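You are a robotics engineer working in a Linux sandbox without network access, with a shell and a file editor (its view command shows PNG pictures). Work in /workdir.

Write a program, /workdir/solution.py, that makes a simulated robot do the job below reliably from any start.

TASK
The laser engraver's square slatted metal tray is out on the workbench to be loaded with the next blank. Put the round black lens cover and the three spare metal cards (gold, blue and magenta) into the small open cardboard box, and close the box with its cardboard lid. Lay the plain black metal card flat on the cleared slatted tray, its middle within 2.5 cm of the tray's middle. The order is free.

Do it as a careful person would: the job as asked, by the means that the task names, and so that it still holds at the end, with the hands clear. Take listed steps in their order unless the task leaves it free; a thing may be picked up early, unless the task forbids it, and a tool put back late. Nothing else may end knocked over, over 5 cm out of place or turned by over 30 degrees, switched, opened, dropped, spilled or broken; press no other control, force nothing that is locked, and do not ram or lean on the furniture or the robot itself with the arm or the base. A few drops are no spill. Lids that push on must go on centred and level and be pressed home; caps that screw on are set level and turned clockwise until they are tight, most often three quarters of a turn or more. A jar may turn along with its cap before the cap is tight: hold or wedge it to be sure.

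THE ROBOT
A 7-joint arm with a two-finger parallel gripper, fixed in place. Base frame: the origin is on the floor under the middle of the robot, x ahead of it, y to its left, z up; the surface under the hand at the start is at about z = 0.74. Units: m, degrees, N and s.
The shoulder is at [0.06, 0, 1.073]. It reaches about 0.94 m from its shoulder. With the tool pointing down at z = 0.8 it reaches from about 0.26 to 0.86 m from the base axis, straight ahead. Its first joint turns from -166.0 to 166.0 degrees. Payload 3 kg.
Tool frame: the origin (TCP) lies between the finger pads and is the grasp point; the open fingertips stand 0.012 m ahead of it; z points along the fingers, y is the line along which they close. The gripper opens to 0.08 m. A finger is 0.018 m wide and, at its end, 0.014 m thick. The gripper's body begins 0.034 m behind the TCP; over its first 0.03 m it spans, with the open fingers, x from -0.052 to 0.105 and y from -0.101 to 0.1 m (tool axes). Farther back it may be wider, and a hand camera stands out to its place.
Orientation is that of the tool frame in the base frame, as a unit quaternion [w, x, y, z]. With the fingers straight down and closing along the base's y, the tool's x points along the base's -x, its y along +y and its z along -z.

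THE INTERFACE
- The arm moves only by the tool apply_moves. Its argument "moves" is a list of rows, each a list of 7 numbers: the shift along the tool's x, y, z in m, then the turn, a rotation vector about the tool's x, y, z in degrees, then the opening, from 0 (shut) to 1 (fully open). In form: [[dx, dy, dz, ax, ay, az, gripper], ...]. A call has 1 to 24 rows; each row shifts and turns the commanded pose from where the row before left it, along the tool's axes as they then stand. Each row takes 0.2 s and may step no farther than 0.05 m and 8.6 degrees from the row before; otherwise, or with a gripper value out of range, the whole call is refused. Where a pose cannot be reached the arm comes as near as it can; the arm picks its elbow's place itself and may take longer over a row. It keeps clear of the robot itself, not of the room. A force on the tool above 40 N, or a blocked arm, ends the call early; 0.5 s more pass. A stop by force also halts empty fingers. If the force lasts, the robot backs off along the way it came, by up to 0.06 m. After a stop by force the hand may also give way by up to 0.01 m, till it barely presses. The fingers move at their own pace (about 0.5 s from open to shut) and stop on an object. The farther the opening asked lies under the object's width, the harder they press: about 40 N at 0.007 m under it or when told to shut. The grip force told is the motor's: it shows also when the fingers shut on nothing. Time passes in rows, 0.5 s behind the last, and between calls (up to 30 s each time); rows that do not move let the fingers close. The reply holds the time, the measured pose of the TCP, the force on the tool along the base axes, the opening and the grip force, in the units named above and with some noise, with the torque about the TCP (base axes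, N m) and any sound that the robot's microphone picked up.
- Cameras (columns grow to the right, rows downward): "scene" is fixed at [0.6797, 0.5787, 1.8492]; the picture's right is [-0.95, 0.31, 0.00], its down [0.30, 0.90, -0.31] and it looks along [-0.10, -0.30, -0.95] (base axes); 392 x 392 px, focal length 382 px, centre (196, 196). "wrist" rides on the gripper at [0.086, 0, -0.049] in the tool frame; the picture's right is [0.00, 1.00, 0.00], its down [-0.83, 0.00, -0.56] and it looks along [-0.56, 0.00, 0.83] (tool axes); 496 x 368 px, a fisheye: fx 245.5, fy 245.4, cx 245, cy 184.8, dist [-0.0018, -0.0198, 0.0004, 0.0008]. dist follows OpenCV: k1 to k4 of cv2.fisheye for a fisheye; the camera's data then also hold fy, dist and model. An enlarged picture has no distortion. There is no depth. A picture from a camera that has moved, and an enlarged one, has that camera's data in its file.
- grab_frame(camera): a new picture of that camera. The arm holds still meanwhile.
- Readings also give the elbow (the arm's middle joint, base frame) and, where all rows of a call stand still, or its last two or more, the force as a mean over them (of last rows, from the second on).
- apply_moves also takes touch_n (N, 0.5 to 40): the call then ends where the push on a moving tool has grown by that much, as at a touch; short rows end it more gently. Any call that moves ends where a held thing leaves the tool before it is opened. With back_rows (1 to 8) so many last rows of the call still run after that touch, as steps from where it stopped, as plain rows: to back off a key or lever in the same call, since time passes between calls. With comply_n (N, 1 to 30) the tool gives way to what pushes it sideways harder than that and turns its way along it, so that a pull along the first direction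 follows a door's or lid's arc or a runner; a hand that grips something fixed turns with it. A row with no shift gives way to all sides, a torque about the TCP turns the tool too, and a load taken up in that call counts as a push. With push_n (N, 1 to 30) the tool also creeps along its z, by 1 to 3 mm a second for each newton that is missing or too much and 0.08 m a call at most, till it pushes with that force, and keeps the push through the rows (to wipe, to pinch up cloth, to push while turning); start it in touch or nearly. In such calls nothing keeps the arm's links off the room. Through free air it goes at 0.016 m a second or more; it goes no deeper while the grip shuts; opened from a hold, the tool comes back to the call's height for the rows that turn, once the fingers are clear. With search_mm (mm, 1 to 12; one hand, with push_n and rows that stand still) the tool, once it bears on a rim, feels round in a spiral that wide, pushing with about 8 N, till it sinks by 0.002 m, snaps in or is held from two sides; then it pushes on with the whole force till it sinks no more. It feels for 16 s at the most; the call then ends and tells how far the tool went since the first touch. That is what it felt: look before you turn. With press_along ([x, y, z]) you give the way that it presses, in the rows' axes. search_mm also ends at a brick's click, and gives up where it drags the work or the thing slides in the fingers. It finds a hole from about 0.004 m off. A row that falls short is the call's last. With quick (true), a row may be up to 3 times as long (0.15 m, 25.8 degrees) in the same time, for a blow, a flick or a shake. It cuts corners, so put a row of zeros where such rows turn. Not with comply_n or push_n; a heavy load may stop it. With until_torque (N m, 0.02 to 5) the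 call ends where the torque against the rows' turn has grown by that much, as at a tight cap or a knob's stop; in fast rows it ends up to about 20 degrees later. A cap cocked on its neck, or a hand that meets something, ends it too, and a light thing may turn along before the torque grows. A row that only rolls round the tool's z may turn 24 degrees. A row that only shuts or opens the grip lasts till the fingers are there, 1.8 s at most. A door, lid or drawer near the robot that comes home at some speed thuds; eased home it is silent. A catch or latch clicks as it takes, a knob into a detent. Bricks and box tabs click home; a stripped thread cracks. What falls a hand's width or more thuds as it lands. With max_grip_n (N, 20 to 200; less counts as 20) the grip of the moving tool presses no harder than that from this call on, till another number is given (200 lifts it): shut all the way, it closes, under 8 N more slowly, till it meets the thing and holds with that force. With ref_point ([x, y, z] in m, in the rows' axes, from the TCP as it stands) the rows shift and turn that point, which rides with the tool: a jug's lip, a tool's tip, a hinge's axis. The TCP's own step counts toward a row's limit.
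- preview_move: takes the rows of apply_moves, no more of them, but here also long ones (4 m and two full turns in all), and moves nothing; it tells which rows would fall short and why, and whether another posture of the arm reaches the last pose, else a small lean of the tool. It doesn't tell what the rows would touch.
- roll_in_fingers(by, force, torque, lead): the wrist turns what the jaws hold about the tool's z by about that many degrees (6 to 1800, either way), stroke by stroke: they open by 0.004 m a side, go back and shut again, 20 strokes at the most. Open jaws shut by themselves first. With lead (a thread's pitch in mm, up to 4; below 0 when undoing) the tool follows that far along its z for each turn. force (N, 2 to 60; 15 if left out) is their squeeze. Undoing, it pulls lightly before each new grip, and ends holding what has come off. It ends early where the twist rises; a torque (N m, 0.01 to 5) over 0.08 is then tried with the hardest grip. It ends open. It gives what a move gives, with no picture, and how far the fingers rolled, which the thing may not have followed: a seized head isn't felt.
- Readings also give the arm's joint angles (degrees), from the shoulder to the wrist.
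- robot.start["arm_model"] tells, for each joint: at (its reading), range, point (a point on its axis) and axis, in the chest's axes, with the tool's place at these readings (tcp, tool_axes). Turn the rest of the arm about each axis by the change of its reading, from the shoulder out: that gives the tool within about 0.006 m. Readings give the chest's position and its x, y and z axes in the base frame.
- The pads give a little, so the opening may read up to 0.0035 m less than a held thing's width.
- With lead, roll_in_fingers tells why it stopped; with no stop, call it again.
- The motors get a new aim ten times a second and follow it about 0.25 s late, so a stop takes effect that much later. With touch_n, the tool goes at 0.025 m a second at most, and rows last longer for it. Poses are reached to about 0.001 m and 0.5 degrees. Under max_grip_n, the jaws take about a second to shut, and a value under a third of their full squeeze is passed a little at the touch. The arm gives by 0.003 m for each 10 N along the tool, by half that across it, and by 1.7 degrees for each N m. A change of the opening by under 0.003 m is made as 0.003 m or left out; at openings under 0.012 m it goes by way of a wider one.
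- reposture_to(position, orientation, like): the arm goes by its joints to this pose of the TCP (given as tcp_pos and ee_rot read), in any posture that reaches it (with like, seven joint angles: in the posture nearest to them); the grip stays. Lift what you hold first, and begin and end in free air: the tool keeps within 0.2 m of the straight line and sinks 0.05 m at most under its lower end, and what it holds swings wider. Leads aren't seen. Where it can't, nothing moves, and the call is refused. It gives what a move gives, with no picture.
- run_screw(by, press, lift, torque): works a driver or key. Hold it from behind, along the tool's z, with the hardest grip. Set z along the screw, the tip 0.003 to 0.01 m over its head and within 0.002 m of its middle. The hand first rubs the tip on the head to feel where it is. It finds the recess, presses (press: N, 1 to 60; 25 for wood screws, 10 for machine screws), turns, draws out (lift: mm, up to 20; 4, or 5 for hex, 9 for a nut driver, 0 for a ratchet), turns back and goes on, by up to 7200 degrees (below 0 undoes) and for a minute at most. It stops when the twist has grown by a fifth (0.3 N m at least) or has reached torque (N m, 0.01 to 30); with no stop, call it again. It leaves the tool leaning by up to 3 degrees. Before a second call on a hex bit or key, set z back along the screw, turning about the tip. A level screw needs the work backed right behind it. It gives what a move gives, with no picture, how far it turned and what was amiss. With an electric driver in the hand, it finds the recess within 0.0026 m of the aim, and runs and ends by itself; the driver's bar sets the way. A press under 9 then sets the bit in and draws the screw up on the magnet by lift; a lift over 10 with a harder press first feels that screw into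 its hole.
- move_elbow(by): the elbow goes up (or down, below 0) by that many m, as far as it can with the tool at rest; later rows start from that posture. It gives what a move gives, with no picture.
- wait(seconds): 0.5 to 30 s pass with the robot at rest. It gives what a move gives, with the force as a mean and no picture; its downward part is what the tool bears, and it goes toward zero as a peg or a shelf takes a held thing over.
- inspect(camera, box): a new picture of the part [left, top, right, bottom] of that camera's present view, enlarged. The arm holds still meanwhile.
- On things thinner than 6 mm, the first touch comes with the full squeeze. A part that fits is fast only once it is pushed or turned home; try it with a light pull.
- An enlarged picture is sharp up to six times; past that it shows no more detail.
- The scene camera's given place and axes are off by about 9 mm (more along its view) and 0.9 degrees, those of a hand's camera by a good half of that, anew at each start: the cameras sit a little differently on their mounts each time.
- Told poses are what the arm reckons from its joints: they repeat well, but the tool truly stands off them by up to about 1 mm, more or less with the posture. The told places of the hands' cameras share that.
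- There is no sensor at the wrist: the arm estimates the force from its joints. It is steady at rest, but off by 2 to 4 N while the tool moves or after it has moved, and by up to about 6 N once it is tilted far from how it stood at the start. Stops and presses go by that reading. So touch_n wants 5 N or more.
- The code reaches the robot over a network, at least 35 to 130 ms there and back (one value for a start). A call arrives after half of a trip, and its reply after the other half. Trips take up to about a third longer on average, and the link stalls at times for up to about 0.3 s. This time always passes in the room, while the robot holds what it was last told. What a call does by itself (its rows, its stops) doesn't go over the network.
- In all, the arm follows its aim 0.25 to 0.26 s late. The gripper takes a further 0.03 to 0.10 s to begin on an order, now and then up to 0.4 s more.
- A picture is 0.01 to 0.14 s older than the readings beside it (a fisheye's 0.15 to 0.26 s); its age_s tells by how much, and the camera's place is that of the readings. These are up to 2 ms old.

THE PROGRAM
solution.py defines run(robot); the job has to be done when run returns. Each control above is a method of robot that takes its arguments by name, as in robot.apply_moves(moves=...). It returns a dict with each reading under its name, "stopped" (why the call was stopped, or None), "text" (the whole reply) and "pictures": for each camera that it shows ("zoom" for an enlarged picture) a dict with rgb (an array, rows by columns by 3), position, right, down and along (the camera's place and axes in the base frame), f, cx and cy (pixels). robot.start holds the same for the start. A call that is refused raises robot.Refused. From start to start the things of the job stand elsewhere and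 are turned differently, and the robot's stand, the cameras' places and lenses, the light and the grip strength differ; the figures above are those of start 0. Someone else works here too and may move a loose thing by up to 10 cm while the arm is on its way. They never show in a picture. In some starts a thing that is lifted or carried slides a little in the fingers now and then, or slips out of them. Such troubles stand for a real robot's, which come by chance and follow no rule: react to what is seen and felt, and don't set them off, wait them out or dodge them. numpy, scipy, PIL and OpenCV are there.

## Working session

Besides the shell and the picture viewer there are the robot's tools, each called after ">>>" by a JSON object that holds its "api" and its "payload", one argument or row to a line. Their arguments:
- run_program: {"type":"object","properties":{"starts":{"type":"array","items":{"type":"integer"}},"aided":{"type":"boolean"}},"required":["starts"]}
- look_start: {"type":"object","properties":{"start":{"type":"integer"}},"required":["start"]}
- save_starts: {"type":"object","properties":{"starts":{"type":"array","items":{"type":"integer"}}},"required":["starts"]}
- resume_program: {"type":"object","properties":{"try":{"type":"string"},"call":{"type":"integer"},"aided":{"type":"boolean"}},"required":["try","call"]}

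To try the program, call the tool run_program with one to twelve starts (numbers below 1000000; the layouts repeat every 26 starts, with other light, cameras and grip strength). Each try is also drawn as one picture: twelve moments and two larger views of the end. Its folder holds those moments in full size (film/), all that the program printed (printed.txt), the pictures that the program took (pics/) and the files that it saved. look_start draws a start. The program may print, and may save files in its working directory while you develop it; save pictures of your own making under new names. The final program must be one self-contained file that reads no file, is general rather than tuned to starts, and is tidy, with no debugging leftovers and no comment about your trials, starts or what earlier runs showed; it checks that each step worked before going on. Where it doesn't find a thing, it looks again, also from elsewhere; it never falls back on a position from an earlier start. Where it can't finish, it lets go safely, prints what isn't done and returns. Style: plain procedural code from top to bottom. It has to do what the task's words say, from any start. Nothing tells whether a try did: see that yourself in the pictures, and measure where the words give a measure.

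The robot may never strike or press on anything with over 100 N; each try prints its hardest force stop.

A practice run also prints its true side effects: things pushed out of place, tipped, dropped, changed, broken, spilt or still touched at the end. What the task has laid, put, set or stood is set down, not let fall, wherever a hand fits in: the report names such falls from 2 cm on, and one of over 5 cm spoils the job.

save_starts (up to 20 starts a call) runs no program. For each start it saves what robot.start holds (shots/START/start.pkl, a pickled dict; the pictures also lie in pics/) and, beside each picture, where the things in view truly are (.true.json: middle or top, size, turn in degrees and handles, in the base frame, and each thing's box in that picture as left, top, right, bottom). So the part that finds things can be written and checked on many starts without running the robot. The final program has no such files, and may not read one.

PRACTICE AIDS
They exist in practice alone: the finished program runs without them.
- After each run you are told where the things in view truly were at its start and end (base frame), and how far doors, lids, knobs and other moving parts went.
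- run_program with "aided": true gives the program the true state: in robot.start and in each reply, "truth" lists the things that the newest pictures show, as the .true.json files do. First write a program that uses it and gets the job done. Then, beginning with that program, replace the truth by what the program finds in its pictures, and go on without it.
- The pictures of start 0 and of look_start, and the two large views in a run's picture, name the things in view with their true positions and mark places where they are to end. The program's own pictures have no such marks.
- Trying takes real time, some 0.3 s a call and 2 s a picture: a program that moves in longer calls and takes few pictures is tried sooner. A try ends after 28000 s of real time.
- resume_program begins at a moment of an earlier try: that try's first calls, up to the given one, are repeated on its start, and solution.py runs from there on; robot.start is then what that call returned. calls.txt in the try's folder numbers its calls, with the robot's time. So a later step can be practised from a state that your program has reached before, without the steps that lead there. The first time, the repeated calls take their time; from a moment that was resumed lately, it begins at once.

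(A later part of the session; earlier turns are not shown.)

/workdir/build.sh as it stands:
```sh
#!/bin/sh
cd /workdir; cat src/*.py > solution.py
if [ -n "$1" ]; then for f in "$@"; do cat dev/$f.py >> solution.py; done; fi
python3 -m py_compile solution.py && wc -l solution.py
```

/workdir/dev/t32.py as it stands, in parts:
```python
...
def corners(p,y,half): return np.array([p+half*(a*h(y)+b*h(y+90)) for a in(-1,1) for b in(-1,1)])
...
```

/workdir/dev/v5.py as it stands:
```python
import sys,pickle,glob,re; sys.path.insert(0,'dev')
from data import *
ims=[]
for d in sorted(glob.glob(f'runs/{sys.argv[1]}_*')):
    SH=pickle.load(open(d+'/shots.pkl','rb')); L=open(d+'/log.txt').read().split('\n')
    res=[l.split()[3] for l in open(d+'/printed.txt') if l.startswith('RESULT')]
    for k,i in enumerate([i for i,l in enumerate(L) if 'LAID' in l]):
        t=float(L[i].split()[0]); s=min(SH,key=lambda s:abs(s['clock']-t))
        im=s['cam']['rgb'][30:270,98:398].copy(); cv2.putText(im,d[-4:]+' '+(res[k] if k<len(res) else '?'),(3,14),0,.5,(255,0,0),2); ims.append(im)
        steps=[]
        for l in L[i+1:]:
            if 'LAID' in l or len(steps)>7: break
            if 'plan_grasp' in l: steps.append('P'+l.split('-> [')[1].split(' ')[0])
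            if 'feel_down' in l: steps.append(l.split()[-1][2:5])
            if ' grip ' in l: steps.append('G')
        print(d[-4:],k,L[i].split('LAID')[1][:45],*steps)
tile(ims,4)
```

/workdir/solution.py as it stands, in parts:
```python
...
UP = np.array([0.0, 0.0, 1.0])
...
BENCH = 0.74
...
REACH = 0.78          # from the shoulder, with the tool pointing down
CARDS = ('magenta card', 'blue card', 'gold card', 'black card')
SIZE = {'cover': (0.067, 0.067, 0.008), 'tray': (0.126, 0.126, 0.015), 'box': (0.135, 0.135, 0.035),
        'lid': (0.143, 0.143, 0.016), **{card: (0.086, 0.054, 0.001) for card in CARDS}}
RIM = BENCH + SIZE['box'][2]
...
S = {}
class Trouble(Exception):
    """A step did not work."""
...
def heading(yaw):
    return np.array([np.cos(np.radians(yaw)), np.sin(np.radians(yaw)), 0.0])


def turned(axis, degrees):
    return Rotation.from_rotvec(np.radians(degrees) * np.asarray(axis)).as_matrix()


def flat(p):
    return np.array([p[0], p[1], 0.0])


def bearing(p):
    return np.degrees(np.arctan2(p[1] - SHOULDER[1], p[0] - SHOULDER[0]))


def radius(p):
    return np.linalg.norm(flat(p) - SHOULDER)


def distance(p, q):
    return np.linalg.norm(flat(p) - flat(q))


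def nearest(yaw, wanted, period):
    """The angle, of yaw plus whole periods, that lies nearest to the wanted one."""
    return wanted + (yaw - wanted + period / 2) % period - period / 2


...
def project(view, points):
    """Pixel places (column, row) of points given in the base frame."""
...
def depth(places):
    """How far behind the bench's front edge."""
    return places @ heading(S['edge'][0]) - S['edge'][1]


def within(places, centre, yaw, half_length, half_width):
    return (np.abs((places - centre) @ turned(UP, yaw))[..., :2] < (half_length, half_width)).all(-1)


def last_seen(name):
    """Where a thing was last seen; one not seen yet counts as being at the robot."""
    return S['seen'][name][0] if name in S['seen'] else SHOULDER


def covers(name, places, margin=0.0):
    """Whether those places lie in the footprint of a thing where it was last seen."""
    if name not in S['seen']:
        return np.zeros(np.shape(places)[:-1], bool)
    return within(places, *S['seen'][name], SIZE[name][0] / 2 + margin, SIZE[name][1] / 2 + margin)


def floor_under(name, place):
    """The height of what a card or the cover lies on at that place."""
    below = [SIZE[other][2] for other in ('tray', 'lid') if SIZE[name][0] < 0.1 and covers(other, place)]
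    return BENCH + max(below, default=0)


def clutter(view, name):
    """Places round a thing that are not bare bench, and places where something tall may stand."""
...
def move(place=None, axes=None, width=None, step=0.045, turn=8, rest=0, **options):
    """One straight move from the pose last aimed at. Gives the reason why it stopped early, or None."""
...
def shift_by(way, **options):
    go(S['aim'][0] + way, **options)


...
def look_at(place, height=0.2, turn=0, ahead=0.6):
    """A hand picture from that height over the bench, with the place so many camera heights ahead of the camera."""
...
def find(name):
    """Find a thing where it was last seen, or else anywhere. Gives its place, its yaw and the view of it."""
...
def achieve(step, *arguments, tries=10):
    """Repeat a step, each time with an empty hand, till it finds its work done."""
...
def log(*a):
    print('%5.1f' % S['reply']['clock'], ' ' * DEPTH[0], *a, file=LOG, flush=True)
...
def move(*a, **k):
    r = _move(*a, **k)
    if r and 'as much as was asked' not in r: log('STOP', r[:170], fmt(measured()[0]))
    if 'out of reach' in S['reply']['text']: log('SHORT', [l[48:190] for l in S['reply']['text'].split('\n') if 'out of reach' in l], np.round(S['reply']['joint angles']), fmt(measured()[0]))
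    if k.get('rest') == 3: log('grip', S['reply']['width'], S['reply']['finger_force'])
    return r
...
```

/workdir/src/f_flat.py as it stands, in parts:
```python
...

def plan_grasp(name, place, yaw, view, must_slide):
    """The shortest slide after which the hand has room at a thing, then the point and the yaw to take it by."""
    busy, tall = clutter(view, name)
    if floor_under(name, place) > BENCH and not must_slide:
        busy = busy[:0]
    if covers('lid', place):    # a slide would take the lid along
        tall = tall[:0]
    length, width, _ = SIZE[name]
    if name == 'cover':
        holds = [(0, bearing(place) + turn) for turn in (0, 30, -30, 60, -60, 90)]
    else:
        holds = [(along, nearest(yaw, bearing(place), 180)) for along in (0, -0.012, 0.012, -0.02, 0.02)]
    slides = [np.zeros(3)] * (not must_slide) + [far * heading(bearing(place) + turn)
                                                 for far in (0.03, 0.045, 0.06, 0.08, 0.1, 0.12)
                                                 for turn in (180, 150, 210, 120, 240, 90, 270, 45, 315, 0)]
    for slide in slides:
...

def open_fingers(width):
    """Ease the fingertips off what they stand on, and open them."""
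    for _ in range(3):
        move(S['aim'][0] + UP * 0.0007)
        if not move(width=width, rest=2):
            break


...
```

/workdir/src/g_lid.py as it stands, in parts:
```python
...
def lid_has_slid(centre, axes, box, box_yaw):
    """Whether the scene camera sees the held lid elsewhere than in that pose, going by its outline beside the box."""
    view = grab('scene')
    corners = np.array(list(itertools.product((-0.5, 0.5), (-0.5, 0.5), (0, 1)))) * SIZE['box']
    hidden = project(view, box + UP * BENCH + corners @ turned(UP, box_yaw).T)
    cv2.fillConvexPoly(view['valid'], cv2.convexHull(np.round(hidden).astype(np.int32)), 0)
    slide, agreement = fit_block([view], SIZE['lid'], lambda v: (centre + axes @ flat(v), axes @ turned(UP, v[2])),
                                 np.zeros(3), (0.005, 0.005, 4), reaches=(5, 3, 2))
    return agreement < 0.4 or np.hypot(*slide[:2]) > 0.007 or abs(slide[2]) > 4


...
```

View /tmp/a.png

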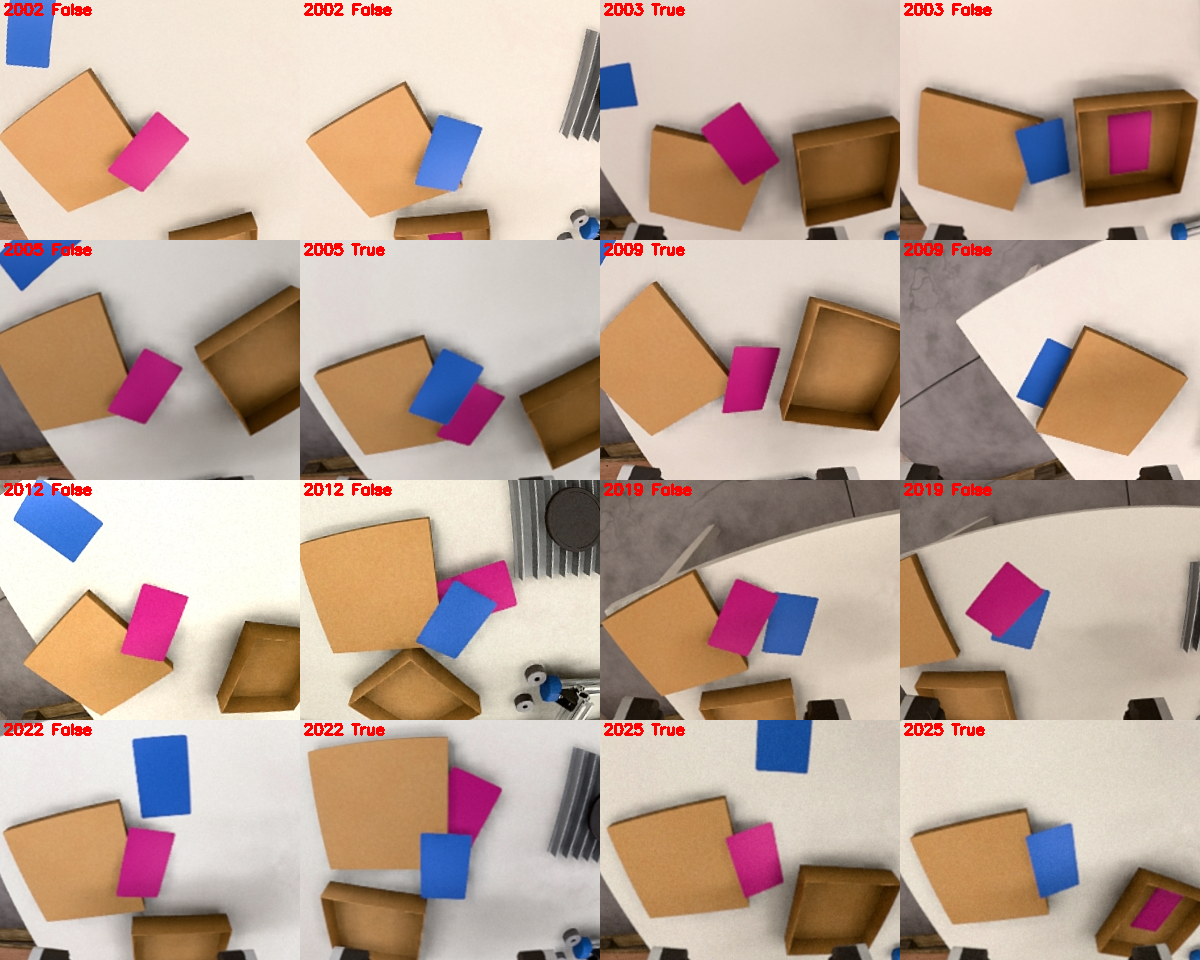

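```bash
cd /workdir && python3 - <<'EOF'
import re
p='src/f_flat.py'; s=open(p).read()
a=s.index('def plan_grasp('); b=s.index('def open_fingers(')
s=s[:a]+'''def corners(name, yaw):
    """The ways from a thing's middle to its corners."""
    return np.array(list(itertools.product((-0.5, 0.5), (-0.5, 0.5), [0]))) * SIZE[name] @ turned(UP, yaw).T


def rests_on_lid(name, place, yaw):
    return name in CARDS and covers('lid', place + np.linspace(0, corners(name, yaw), 4)).any()


def plan_grasp(name, place, yaw, view, must_slide):
    """The shortest slide after which the hand has room at a thing, then the point and the yaw to take it by; where
    there is no room, the least crowded. A card on the lid is not slid without need, as the lid would go along."""
    busy, tall = clutter(view, name)
    if floor_under(name, place) > BENCH and not must_slide:
        busy = busy[:0]
    length, width, _ = SIZE[name]
    on_lid = rests_on_lid(name, place, yaw)
    if name == 'cover':
        holds = [(0, bearing(place) + turn) for turn in (0, 30, -30, 60, -60, 90)]
    else:
        holds = [(along, nearest(yaw, bearing(place), 180))
                 for along in (0, -0.012, 0.012, -0.02, 0.02) + (-0.03, 0.03) * int(on_lid)]
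    slides = [] if must_slide else [np.zeros(3)]
    if must_slide or not on_lid:
        slides += [far * heading(bearing(place) + turn) for far in (0.03, 0.045, 0.06, 0.08, 0.1, 0.12)
                   for turn in (180, 150, 210, 120, 240, 90, 270, 45, 315, 0)]
    crowded = []
    for slide in slides:
        spare = 0.008 * slide.any()
        covered = slide.any() * within(busy, place + slide, yaw, length / 2, width / 2).sum()
        for along, grasp_yaw in holds[:1] if slide.any() else holds:
            point = place + slide + along * heading(grasp_yaw)
            fingers = point + np.outer((-1, 1), heading(grasp_yaw + 90)) * (width / 2 + 0.014)
            if (radius(point) > REACH - 2 * spare or depth(fingers).min() < 0.008 + spare
                    or slide.any() and depth(point) < 0.05):
                continue
            at_fingers = within(busy, point, grasp_yaw, 0.011 + spare, width / 2 + 0.023 + spare).sum()
            at_hand = within(tall, point, grasp_yaw, 0.045 + spare, 0.104 + spare).sum()
            if covered < 6 and at_fingers < 3 and at_hand < 6:
                return slide, point, grasp_yaw
            crowded.append((slide.any(), covered + at_fingers + at_hand, (slide, point, grasp_yaw)))
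    if crowded:
        return min(crowded, key=lambda plan: plan[:2])[2]
    return heading(bearing(place)) * -0.05 * (radius(place) > REACH), place, holds[0][1]


def press_point(name, place, yaw):
    """Where to press on a thing to slide it: within reach, and near the low corner of a card that leans on the lid."""
    if rests_on_lid(name, place, yaw):
        return place + 0.7 * max(corners(name, yaw), key=lambda way: distance(place + way, last_seen('lid')))
    return place - heading(bearing(place)) * np.clip(radius(place) - 0.8, 0, 0.018)


'''+s[b:]
s=s.replace('''    if covers('lid', place):    # a slide would take the lid along
        tall = tall[:0]
''','')
open(p,'w').write(s)
import sys; sys.path.insert(0,'dev'); from ed import sub
sub('g_lid.py','''    corners = np.array(list(itertools.product((-0.5, 0.5), (-0.5, 0.5), (0, 1)))) * SIZE['box']
    hidden = project(view, box + UP * BENCH + corners @ turned(UP, box_yaw).T)
''','''    hidden = project(view, np.vstack([box + UP * height + corners('box', box_yaw) for height in (BENCH, RIM)]))
''')
EOF
grep -n "corners" src/*.py
cat > dev/force_lean.py <<'EOF'


_carry = carry
DROPS = {}
def carry(place, axes=None):
    name = S['held']
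    if name in CARDS and not DROPS.get(name) and 'picked' in S:
        a, R = S['aim']; B = R if axes is None else axes
        spin = Rotation.from_matrix(R.T @ B).as_rotvec()
        poses = [(a + (place - a) * t, R @ Rotation.from_rotvec(spin * t).as_matrix()) for t in np.linspace(0.05, 1, 20)]
        bad = [(p, Q) for p, Q in poses if a[2] > RIM and rests_on_lid(name, flat(p), np.degrees(np.arctan2(Q[1, 0], Q[0, 0])))]
        if bad and (RNG.random() < 0.6 or covers('box', flat(place))):
            _carry(*bad[RNG.integers(len(bad))]); DROPS[name] = True
            move(width=0.07, rest=2); del S['held']; shift_by(UP * 0.06)
            look_at(last_seen(name)); log('LAID', [(t['centre'], t['tilt']) for t in S['truth'] if 'card' in t['name'] and distance(t['centre'], last_seen(name)) < .05])
            raise Trouble('DROPPED')
    _carry(place, axes)
def get_bearings(_g=get_bearings):
    global RNG
    _g()
    RNG = np.random.default_rng(int(abs(S['seen']['lid'][0][0]) * 1e8))
    find('tray')
    for name in ('magenta card', 'blue card', 'gold card'):
        lid = last_seen('lid'); t0 = S['reply']['clock']
        ok = achieve(stow, name, tries=7)
        old = S['seen']['lid']; new, _, _ = find('lid')
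        if DROPS.get(name): print('RESULT', name, ok, 'in %.0f s, lid moved %.0f' % (S['reply']['clock'] - t0, 1000 * distance(new, lid)))
    raise SystemExit
def run(robot, _r=run):
    try: _r(robot)
    except SystemExit: pass
EOF
./build.sh debug; cat dev/force_lean.py >> solution.py; awk 'length>120' src/*.py
```

```text
src/f_flat.py:13:def corners(name, yaw):
src/f_flat.py:14:    """The ways from a thing's middle to its corners."""
src/f_flat.py:19:    return name in CARDS and covers('lid', place + np.linspace(0, corners(name, yaw), 4)).any()
src/f_flat.py:62:        return place + 0.7 * max(corners(name, yaw), key=lambda way: distance(place + way, last_seen('lid')))
src/g_lid.py:162:    hidden = project(view, np.vstack([box + UP * height + corners('box', box_yaw) for height in (BENCH, RIM)]))
1247 solution.py
```

>>> {"api": "run_program", "payload": {
  "starts": [12,17,38,43,64,69],
  "aided": true
}}

```text
start 12: the program ran to its end; ended at 1130 s after 822 calls; force stops 2, the hardest at 40 N; side effects: slat tray was pushed out of place; picture: runs/044_start12/film.png
truly, at the start (base frame, m): black lens cover middle [0.63, 0.15, 0.759], turned -90.0 degrees; small mailing box middle [0.866, -0.083, 0.757], turned 83.0 degrees; metal card middle [0.552, 0.633, 0.74], turned 119.0 degrees; metal card middle [0.708, 0.029, 0.74], turned 122.0 degrees; metal card middle [0.59, -0.266, 0.74], turned -73.0 degrees; mailing box lid middle [0.633, -0.123, 0.748], turned 89.0 degrees; metal card middle [0.676, 0.349, 0.74], turned -90.0 degrees; slatted laser bed top [0.63, 0.15, 0.755], turned -89.0 degrees; slatted aluminium tray middle [0.63, 0.15, 0.747], turned -90.0 degrees
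truly, at the end (base frame, m): black lens cover middle [0.59, 0.267, 0.759], turned -46.0 degrees; small mailing box middle [0.852, -0.072, 0.757], turned 83.0 degrees; metal card middle [0.707, 0.23, 0.753], turned 92.0 degrees; metal card middle [0.832, -0.067, 0.744], turned 83.0 degrees; metal card middle [0.834, -0.07, 0.745], turned -97.0 degrees; mailing box lid middle [0.722, 0.138, 0.748], turned 91.0 degrees; metal card middle [0.676, 0.353, 0.74], turned -95.0 degrees; slatted laser bed top [0.589, 0.268, 0.755], turned -47.0 degrees; slatted aluminium tray middle [0.589, 0.268, 0.747], turned -48.0 degrees; grey spacer middle [0.838, 0.184, 0.748], turned -90.0 degrees; grey spacer middle [0.897, 0.184, 0.748], turned -90.0 degrees
truly, parts that move: amber laser shield slides from 0 (shut) to 165 (open) mm: 165 at the start, 165 to 165 on the way, 165 at the end
Trying again: DROPPED
RESULT magenta card True in 74 s, lid moved 0
Trying again: DROPPED
Trying again: the blue card cannot be picked up
RESULT blue card True in 316 s, lid moved 7
Trying again: the arm stopped in row 14: the held thing left the tool; the commanded pose is now the measured one
Trying again: DROPPED
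Trying again: the gold card cannot be picked up
Trying again: the gold card cannot be picked up
Trying again: the gold card cannot be picked up
Trying again: the gold card cannot be picked up
Trying again: the gold card cannot be picked up
RESULT gold card False in 711 s, lid moved 271

start 17: the program ran to its end; ended at 484 s after 343 calls; force stops 0; side effects: box lid on the floor; picture: runs/044_start17/film.png
truly, at the start (base frame, m): black lens cover middle [0.41, 0.552, 0.759], turned -45.0 degrees; small mailing box middle [0.803, 0.389, 0.757], turned 39.0 degrees; metal card middle [0.063, 0.776, 0.74], turned 123.0 degrees; metal card middle [0.465, 0.451, 0.74], turned -35.0 degrees; metal card middle [0.6, 0.323, 0.74], turned 108.0 degrees; mailing box lid middle [0.679, 0.203, 0.748], turned 139.0 degrees; metal card middle [0.33, 0.629, 0.74], turned -45.0 degrees; slatted laser bed top [0.41, 0.552, 0.755], turned -44.0 degrees; slatted aluminium tray middle [0.41, 0.552, 0.747], turned -45.0 degrees
truly, at the end (base frame, m): black lens cover middle [0.41, 0.552, 0.759], turned -45.0 degrees; small mailing box middle [0.769, 0.362, 0.757], turned 42.0 degrees; metal card middle [0.063, 0.776, 0.74], turned 123.0 degrees; metal card middle [0.758, 0.353, 0.745], turned 132.0 degrees; mailing box lid middle [0.456, 0.232, 0.008], turned -50.0 degrees; metal card middle [0.33, 0.629, 0.74], turned -45.0 degrees; slatted laser bed top [0.41, 0.552, 0.755], turned -44.0 degrees; slatted aluminium tray middle [0.41, 0.552, 0.747], turned -45.0 degrees
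truly, parts that move: amber laser shield slides from 0 (shut) to 165 (open) mm: 165 at the start, 165 to 165 on the way, 165 at the end
Trying again: DROPPED
Trying again: the magenta card has tilted in the fingers
Trying again: the magenta card has tilted in the fingers
Trying again: the magenta card has tilted in the fingers
Trying again: the box is not where it was
RESULT magenta card False in 295 s, lid moved 29
Trying again: DROPPED
Trying again: the lid is not to be seen
Trying again: the lid is not to be seen
Trying again: the lid is not to be seen
Not done: the whole job, as the things were not found

start 38: the program ran to its end; ended at 448 s after 320 calls; force stops 0; side effects: none; picture: runs/044_start38/film.png
truly, at the start (base frame, m): black lens cover middle [0.63, 0.15, 0.759], turned -90.0 degrees; small mailing box middle [0.866, -0.083, 0.757], turned 83.0 degrees; metal card middle [0.552, 0.633, 0.74], turned 119.0 degrees; metal card middle [0.708, 0.029, 0.74], turned 122.0 degrees; metal card middle [0.59, -0.266, 0.74], turned -73.0 degrees; mailing box lid middle [0.633, -0.123, 0.748], turned 89.0 degrees; metal card middle [0.676, 0.349, 0.74], turned -90.0 degrees; slatted laser bed top [0.63, 0.15, 0.755], turned -89.0 degrees
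truly, at the end (base frame, m): black lens cover middle [0.63, 0.15, 0.759], turned -90.0 degrees; small mailing box middle [0.85, -0.084, 0.757], turned 83.0 degrees; metal card middle [0.837, -0.083, 0.746], turned 84.0 degrees; mailing box lid middle [0.653, -0.089, 0.748], turned 103.0 degrees; metal card middle [0.676, 0.349, 0.74], turned -90.0 degrees; slatted laser bed top [0.63, 0.15, 0.755], turned -89.0 degrees; slatted aluminium tray middle [0.63, 0.15, 0.747], turned -90.0 degrees; grey spacer middle [0.838, 0.184, 0.748], turned -90.0 degrees; grey spacer middle [0.897, 0.184, 0.748], turned -90.0 degrees
truly, parts that move: amber laser shield slides from 0 (shut) to 165 (open) mm: 165 at the start, 165 to 165 on the way, 165 at the end
Trying again: DROPPED
RESULT magenta card True in 165 s, lid moved 38
Trying again: DROPPED
RESULT blue card True in 110 s, lid moved 0
Trying again: DROPPED
RESULT gold card True in 142 s, lid moved 2

start 43: the program ran to its end; ended at 313 s after 219 calls; force stops 0; side effects: none; picture: runs/044_start43/film.png
truly, at the start (base frame, m): black lens cover middle [0.41, 0.552, 0.759], turned -45.0 degrees; small mailing box middle [0.803, 0.389, 0.757], turned 39.0 degrees; metal card middle [0.063, 0.776, 0.74], turned 123.0 degrees; metal card middle [0.465, 0.451, 0.74], turned -35.0 degrees; metal card middle [0.6, 0.323, 0.74], turned 108.0 degrees; mailing box lid middle [0.679, 0.203, 0.748], turned 139.0 degrees; metal card middle [0.33, 0.629, 0.74], turned -45.0 degrees; slatted laser bed top [0.41, 0.552, 0.755], turned -44.0 degrees
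truly, at the end (base frame, m): black lens cover middle [0.41, 0.552, 0.759], turned -45.0 degrees; small mailing box middle [0.767, 0.36, 0.757], turned 39.0 degrees; metal card middle [0.764, 0.358, 0.746], turned 129.0 degrees; metal card middle [0.759, 0.352, 0.745], turned 129.0 degrees; mailing box lid middle [0.678, 0.204, 0.748], turned 139.0 degrees; metal card middle [0.33, 0.629, 0.74], turned -45.0 degrees; slatted laser bed top [0.41, 0.552, 0.755], turned -44.0 degrees
truly, parts that move: amber laser shield slides from 0 (shut) to 165 (open) mm: 165 at the start, 165 to 165 on the way, 165 at the end
Trying again: DROPPED
RESULT magenta card True in 91 s, lid moved 2
Trying again: DROPPED
RESULT blue card True in 74 s, lid moved 2
Trying again: DROPPED
RESULT gold card True in 117 s, lid moved 1

start 64: the program ran to its end; ended at 438 s after 318 calls; force stops 0; side effects: mailer was pushed out of place; picture: runs/044_start64/film.png
truly, at the start (base frame, m): black lens cover middle [0.63, 0.15, 0.759], turned -90.0 degrees; small mailing box middle [0.866, -0.083, 0.757], turned 83.0 degrees; metal card middle [0.552, 0.633, 0.74], turned 119.0 degrees; metal card middle [0.708, 0.029, 0.74], turned 122.0 degrees; metal card middle [0.59, -0.266, 0.74], turned -73.0 degrees; mailing box lid middle [0.633, -0.123, 0.748], turned 89.0 degrees; metal card middle [0.676, 0.349, 0.74], turned -90.0 degrees; slatted laser bed top [0.63, 0.15, 0.755], turned -89.0 degrees; slatted aluminium tray middle [0.63, 0.15, 0.747], turned -90.0 degrees
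truly, at the end (base frame, m): black lens cover middle [0.63, 0.15, 0.759], turned -90.0 degrees; small mailing box middle [0.845, -0.136, 0.757], turned 84.0 degrees; metal card middle [0.832, -0.136, 0.746], turned 85.0 degrees; mailing box lid middle [0.638, -0.108, 0.748], turned 95.0 degrees; metal card middle [0.676, 0.349, 0.74], turned -90.0 degrees; slatted laser bed top [0.63, 0.15, 0.755], turned -89.0 degrees; slatted aluminium tray middle [0.63, 0.15, 0.747], turned -90.0 degrees; grey spacer middle [0.838, 0.184, 0.748], turned -90.0 degrees
truly, parts that move: amber laser shield slides from 0 (shut) to 165 (open) mm: 165 at the start, 165 to 165 on the way, 165 at the end
Trying again: DROPPED
Trying again: the magenta card slipped from the fingers
Trying again: the arm stopped in row 3: the held thing left the tool; the commanded pose is now the measured one
RESULT magenta card True in 213 s, lid moved 17
Trying again: the arm stopped in row 3: the held thing left the tool; the commanded pose is now the measured one
Trying again: DROPPED
RESULT blue card True in 83 s, lid moved 1
Trying again: the arm stopped in row 6: the held thing left the tool; the commanded pose is now the measured one
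Trying again: DROPPED
RESULT gold card True in 112 s, lid moved 1

start 69: the program ran to its end; ended at 389 s after 274 calls; force stops 0; side effects: none; picture: runs/044_start69/film.png
truly, at the start (base frame, m): black lens cover middle [0.41, 0.552, 0.759], turned -45.0 degrees; small mailing box middle [0.803, 0.389, 0.757], turned 39.0 degrees; metal card middle [0.063, 0.776, 0.74], turned 123.0 degrees; metal card middle [0.465, 0.451, 0.74], turned -35.0 degrees; metal card middle [0.6, 0.323, 0.74], turned 108.0 degrees; mailing box lid middle [0.679, 0.203, 0.748], turned 139.0 degrees; metal card middle [0.33, 0.629, 0.74], turned -45.0 degrees; slatted laser bed top [0.41, 0.552, 0.755], turned -44.0 degrees
truly, at the end (base frame, m): black lens cover middle [0.41, 0.552, 0.759], turned -45.0 degrees; small mailing box middle [0.77, 0.363, 0.757], turned 38.0 degrees; metal card middle [0.771, 0.362, 0.746], turned 127.0 degrees; metal card middle [0.759, 0.354, 0.745], turned 128.0 degrees; mailing box lid middle [0.632, 0.264, 0.748], turned 154.0 degrees; metal card middle [0.33, 0.629, 0.74], turned -45.0 degrees; slatted laser bed top [0.41, 0.552, 0.755], turned -44.0 degrees; slatted aluminium tray middle [0.41, 0.552, 0.747], turned -45.0 degrees
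truly, parts that move: amber laser shield slides from 0 (shut) to 165 (open) mm: 165 at the start, 165 to 165 on the way, 165 at the end
Trying again: DROPPED
RESULT magenta card True in 226 s, lid moved 77
Trying again: DROPPED
RESULT blue card True in 76 s, lid moved 0
Trying again: DROPPED
RESULT gold card True in 57 s, lid moved 0
```

```bash
cd /workdir && sed -i 's/d\[-4:\]/d.split("start")[1]/g; s/len(steps)>7/len(steps)>17/; s/tile(ims,4)/tile(ims,6)/; s/\[30:270,98:398\]/[30:270,123:373]/' dev/v5.py && python3 dev/v5.py 044 | cut -c1-260; grep "ERR box\|fit_standing \[box" runs/044_start64/log.txt | grep fit_ | awk '{print $1,$8}' | tr '\n' ' '
```

```text
12 0  [([0.73, -0.067, 0.751], 13)] P(0,0,0) 739 G 744 P(0,0,0) 74 G P(0,0,0) 74 G
12 1  [([0.697, -0.212, 0.75], 21)] P(0,0,0) 740 G P(0,0,0) 739 G P(0,0,0) 739 G P(27,13,0) 746 P(0,0,0) 739 G P(0,0,0) 74 G P(0,0,0)
12 2  [([0.616, -0.033, 0.751], 23)] P(0,0,0) 755 P(0,0,0) 755 P(0,0,0) 755 P(2,30,0) 748 P(0,0,0) 755 P(0,0,0) 755 P(0,0,0) 755 P(120,0,0) 752 P(-120,1,0) 752
17 0  [([0.708, 0.313, 0.772], 21)] 753 G P(0,0,0) 755 G 755 P(0,0,0) 755 G P(0,0,0) 755 G P(0,0,0) 751 G 749 P(0,0,0) 752
17 1  [([0.694, 0.299, 0.76], 27)] 754 G P(0,0,0) 740 G 744
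38 0  [([0.719, -0.034, 0.749], 19)] P(0,0,0) 741 G P(0,0,0) 740 G P(0,0,0) 741 G P(2,30,0) 746 P(1,30,0) 755 P(21,21,0) 754 P(0,0,0) 741 G
38 1  [([0.688, -0.187, 0.74], 0)] P(0,0,0) 756 P(77,-23,0) 741 P(0,0,0) 741 G 745 P(38,-93,0) 742 P(0,0,0) 741 G
38 2  [([0.611, -0.003, 0.749], 17)] P(0,0,0) 756 P(0,0,0) 756 P(0,0,0) 756 P(-52,30,0) 741 P(0,0,0) 740 G 746
43 0  [([0.671, 0.282, 0.756], 0)] P(0,0,0) 756 G 744 P(0,0,0) 740 G
43 1  [([0.634, 0.305, 0.75], 13)] P(-51,32,0) 755 P(0,0,0) 740 G 745 P(0,0,0) 740 G P(3,-50,-0) 742 P(108,-53,0) 741 P(0,0,0) 740 G
43 2  [([0.735, 0.335, 0.764], 25), ([0.756, 0.352 753 G
64 0  [([0.711, -0.025, 0.749], 15)] P(0,0,0) 739 G P(0,0,0) 739 G P(0,0,0) 739 G P(0,0,0) 739 G P(0,0,0) 739 G P(2,30,0) 746 P(0,30,0)
64 1  [([0.695, -0.123, 0.756], 0)] P(0,0,0) 755 G 743 P(38,-93,0) 740 P(0,0,0) 739 G P(0,0,0) 739 G
64 2  [([0.616, -0.067, 0.756], 0)] P(0,0,0) 755 G 744
69 0  [([0.697, 0.303, 0.768], 16)] 753 G P(0,0,0) 755 G P(0,0,0) 755 G P(0,0,0) 756 G P(-50,109,0) 753 P(8,44,0) 750 P(0,0,0) 74 G
69 1  [([0.604, 0.331, 0.756], 0)] P(0,0,0) 756 G 744 P(0,0,0) 740 G
69 2  [([0.74, 0.34, 0.763], 24), ([0.755, 0.351,  753 G
32.4 [(867,-82,0) 45.0 [(844,-137,0) 46.9 [(844,-137,0) 69.7 [(845,-137,0) 107.6 [(844,-137,0) 209.0 [(844,-137,0) 228.6 [(843,-137,0) 240.0 [(844,-135,0) 245.2 [(845,-134,0) 266.8 [(845,-135,0) 292.2 [(845,-135,0) 311.0 [(844,-135,0) 322.7 [(844,-135,0) 328.3 [(845,-135,0) 375.5 [(845,-135,0) 403.8 [(845,-134,0) 423.6 [(845,-135,0) 435.0 [(843,-135,0) 
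```

View /tmp/a.png

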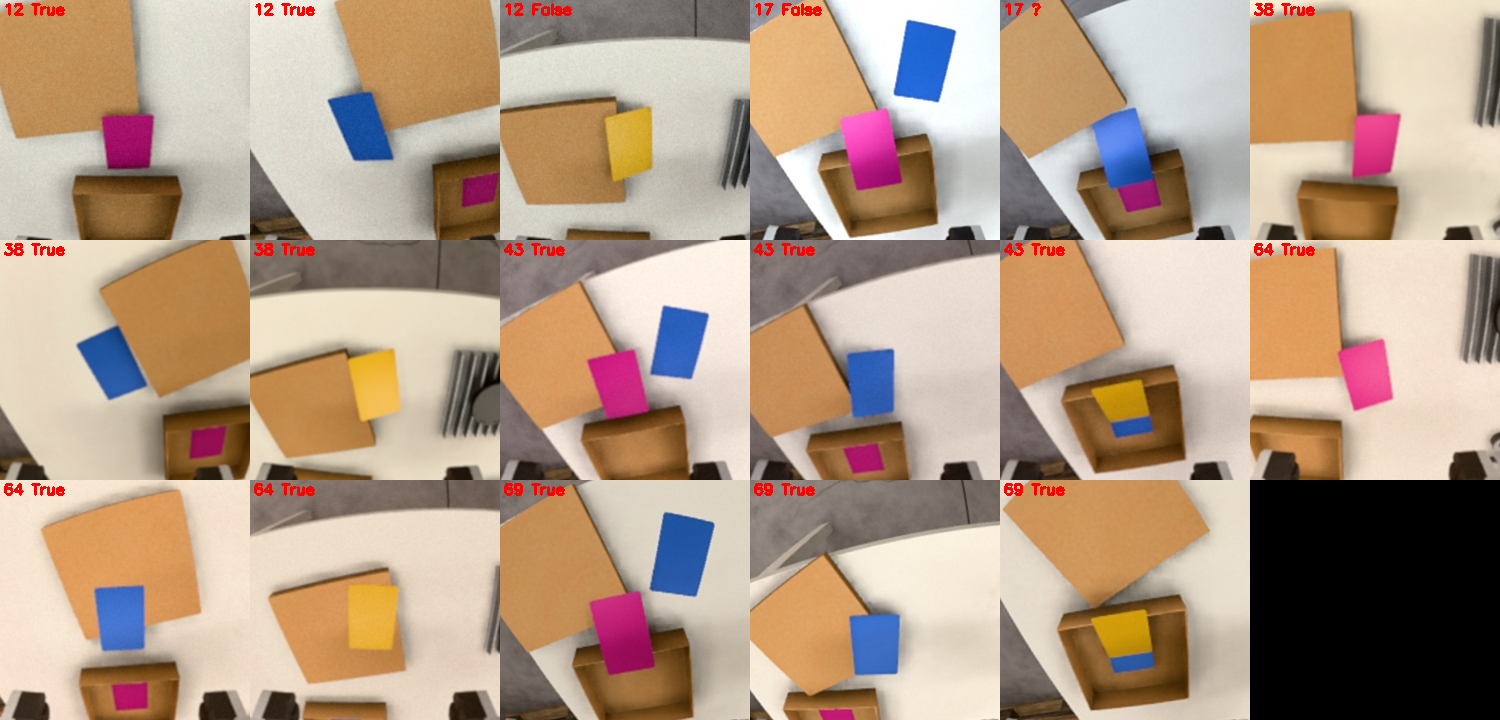

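```bash
cd /workdir && ls && wc -l src/*.py && cat build.sh && ls runs | tail -20
```

```text
__pycache__
build.sh
dev
pics
runs
shots
sol_032_debug.py
solution.py
src
src_bak027
src_bak033
start0
   74 src/a_head.py
   53 src/b_vision.py
  208 src/c_spot.py
  132 src/d_motion.py
   98 src/e_find.py
  264 src/f_flat.py
  261 src/g_lid.py
   75 src/h_run.py
 1165 total
#!/bin/sh
cd /workdir; cat src/*.py > solution.py
if [ -n "$1" ]; then for f in "$@"; do cat dev/$f.py >> solution.py; done; fi
python3 -m py_compile solution.py && wc -l solution.py
042_start2007
042_start2009
042_start2010
042_start2014
042_start2019
042_start2022
043_start2002
043_start2003
043_start2005
043_start2009
043_start2012
043_start2019
043_start2022
043_start2025
044_start12
044_start17
044_start38
044_start43
044_start64
044_start69
```

```bash
cd /workdir && cat src/a_head.py src/b_vision.py
```

```text
"""Pack the lens cover and three cards into the box, close it, and lay the black card on the tray."""
import itertools

import cv2
import numpy as np
from scipy.optimize import least_squares
from scipy.spatial.transform import Rotation

UP = np.array([0.0, 0.0, 1.0])
SHOULDER = np.array([0.06, 0.0, 0.0])
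BENCH = 0.74
TIP = 0.0124          # from the TCP to the fingertips
REACH = 0.78          # from the shoulder, with the tool pointing down
CARDS = ('magenta card', 'blue card', 'gold card', 'black card')
SIZE = {'cover': (0.067, 0.067, 0.008), 'tray': (0.126, 0.126, 0.015), 'box': (0.135, 0.135, 0.035),
        'lid': (0.143, 0.143, 0.016), **{card: (0.086, 0.054, 0.001) for card in CARDS}}
RIM = BENCH + SIZE['box'][2]
HALF_LID = SIZE['lid'][0] / 2
OVERHANG = 0.028      # of the pinched point of the lid, beyond the bench's edge
SQUEEZE = 0.0027      # how far under a card's width the fingers are told to shut: a light grip
PITCH = 27            # of the held lid; with less, the hand would meet the bench
HUES = {'magenta card': (305, 340), 'blue card': (200, 235), 'gold card': (38, 60), 'box': (20, 40), 'lid': (20, 40)}

# What is known in this run; see run() for most of it. Later come: aim, the pose last commanded; edge, the yaw of the
# inward normal and the offset of the bench's front edge; held, what is in the fingers; picked, where that was taken;
# approached, where the box stood when a thing was brought to it; grip and pinched, the hand's pose on the held lid and
# its opening there.
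S = {}


class Trouble(Exception):
    """A step did not work."""


class Missing(Trouble):
    """A thing is nowhere to be seen."""


# ---------------------------------------------------------------- geometry

def heading(yaw):
    return np.array([np.cos(np.radians(yaw)), np.sin(np.radians(yaw)), 0.0])


def turned(axis, degrees):
    return Rotation.from_rotvec(np.radians(degrees) * np.asarray(axis)).as_matrix()


def flat(p):
    return np.array([p[0], p[1], 0.0])


def bearing(p):
    return np.degrees(np.arctan2(p[1] - SHOULDER[1], p[0] - SHOULDER[0]))


def radius(p):
    return np.linalg.norm(flat(p) - SHOULDER)


def distance(p, q):
    return np.linalg.norm(flat(p) - flat(q))


def nearest(yaw, wanted, period):
    """The angle, of yaw plus whole periods, that lies nearest to the wanted one."""
    return wanted + (yaw - wanted + period / 2) % period - period / 2


def pointing_down(yaw, lean=0.0):
    """Fingers down, closing across the yaw, camera behind; lean swings the fingertips ahead."""
    return turned(UP, yaw) @ turned((0, 1, 0), -lean) @ np.diag([-1.0, 1.0, -1.0])


# ---------------------------------------------------------------- pictures

def project(view, points):
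    """Pixel places (column, row) of points given in the base frame."""
    origin, axes = view['position'], view['axes']
    if view['fisheye']:
        origin = origin + axes @ S['mount'][:3]
        axes = axes @ Rotation.from_rotvec(S['mount'][3:]).as_matrix()
    x, y, z = np.moveaxis((points - origin) @ axes, -1, 0)
    if view['fisheye']:
        off_axis = np.hypot(x, y) + 1e-12
        angle = np.minimum(np.arctan2(off_axis, z), 1.5)
        scale = angle * np.polyval([*view['dist'][::-1], 1.0], angle ** 2) / off_axis
    else:
        scale = 1 / np.maximum(z, 1e-3)
    return np.stack([view['cx'] - 0.5 + view['f'] * x * scale,
                     view['cy'] - 0.5 + view.get('fy', view['f']) * y * scale], -1)


def make_view(picture):
    """A picture with its colours taken relative to the bench's white, and a mask of what shows the room."""
    view = dict(picture, position=np.array(picture['position'], float), fisheye=picture.get('model') == 'fisheye',
                axes=np.array([picture['right'], picture['down'], picture['along']], float).T)
    rgb = picture['rgb'].astype(np.float32)
    rows, columns = np.indices(rgb.shape[:2])
    view['valid'] = np.ones(rgb.shape[:2], np.float32)
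    if view['fisheye']:
        fingertips = view['cy'] + 0.285 * view['f']
        view['valid'][(np.hypot(columns - view['cx'], rows - view['cy']) > 0.96 * view['f']) | (rows > fingertips)] = 0
    pale = rgb[(view['valid'] > 0) & (rgb.min(2) >= 0.65 * rgb.max(2))]
    level = pale.min(1)
    white = np.median(pale[level >= 0.85 * np.percentile(level, 92)], 0) + 1
    view['rgb'] = rgb / white.astype(np.float32)
    return view


def sample(image, pixels, interpolation=cv2.INTER_LINEAR):
    return cv2.remap(image, pixels.astype(np.float32), None, interpolation)


def ramp(value, low, high):
    return np.clip((value - low) / (high - low), 0, 1).astype(np.float32)


def top_view(view, centre, span, height, cell):
    """The picture laid onto a level plane: colours, validity and the base-frame place of each cell."""
    steps = cell * np.arange(-round(span / cell), round(span / cell) + 1)
    x, y = np.meshgrid(centre[0] + steps, centre[1] + steps)
    places = np.dstack([x, y, np.full_like(x, height)])
    pixels = project(view, places)
    return sample(view['rgb'], pixels), sample(view['valid'], pixels, cv2.INTER_NEAREST), places
```

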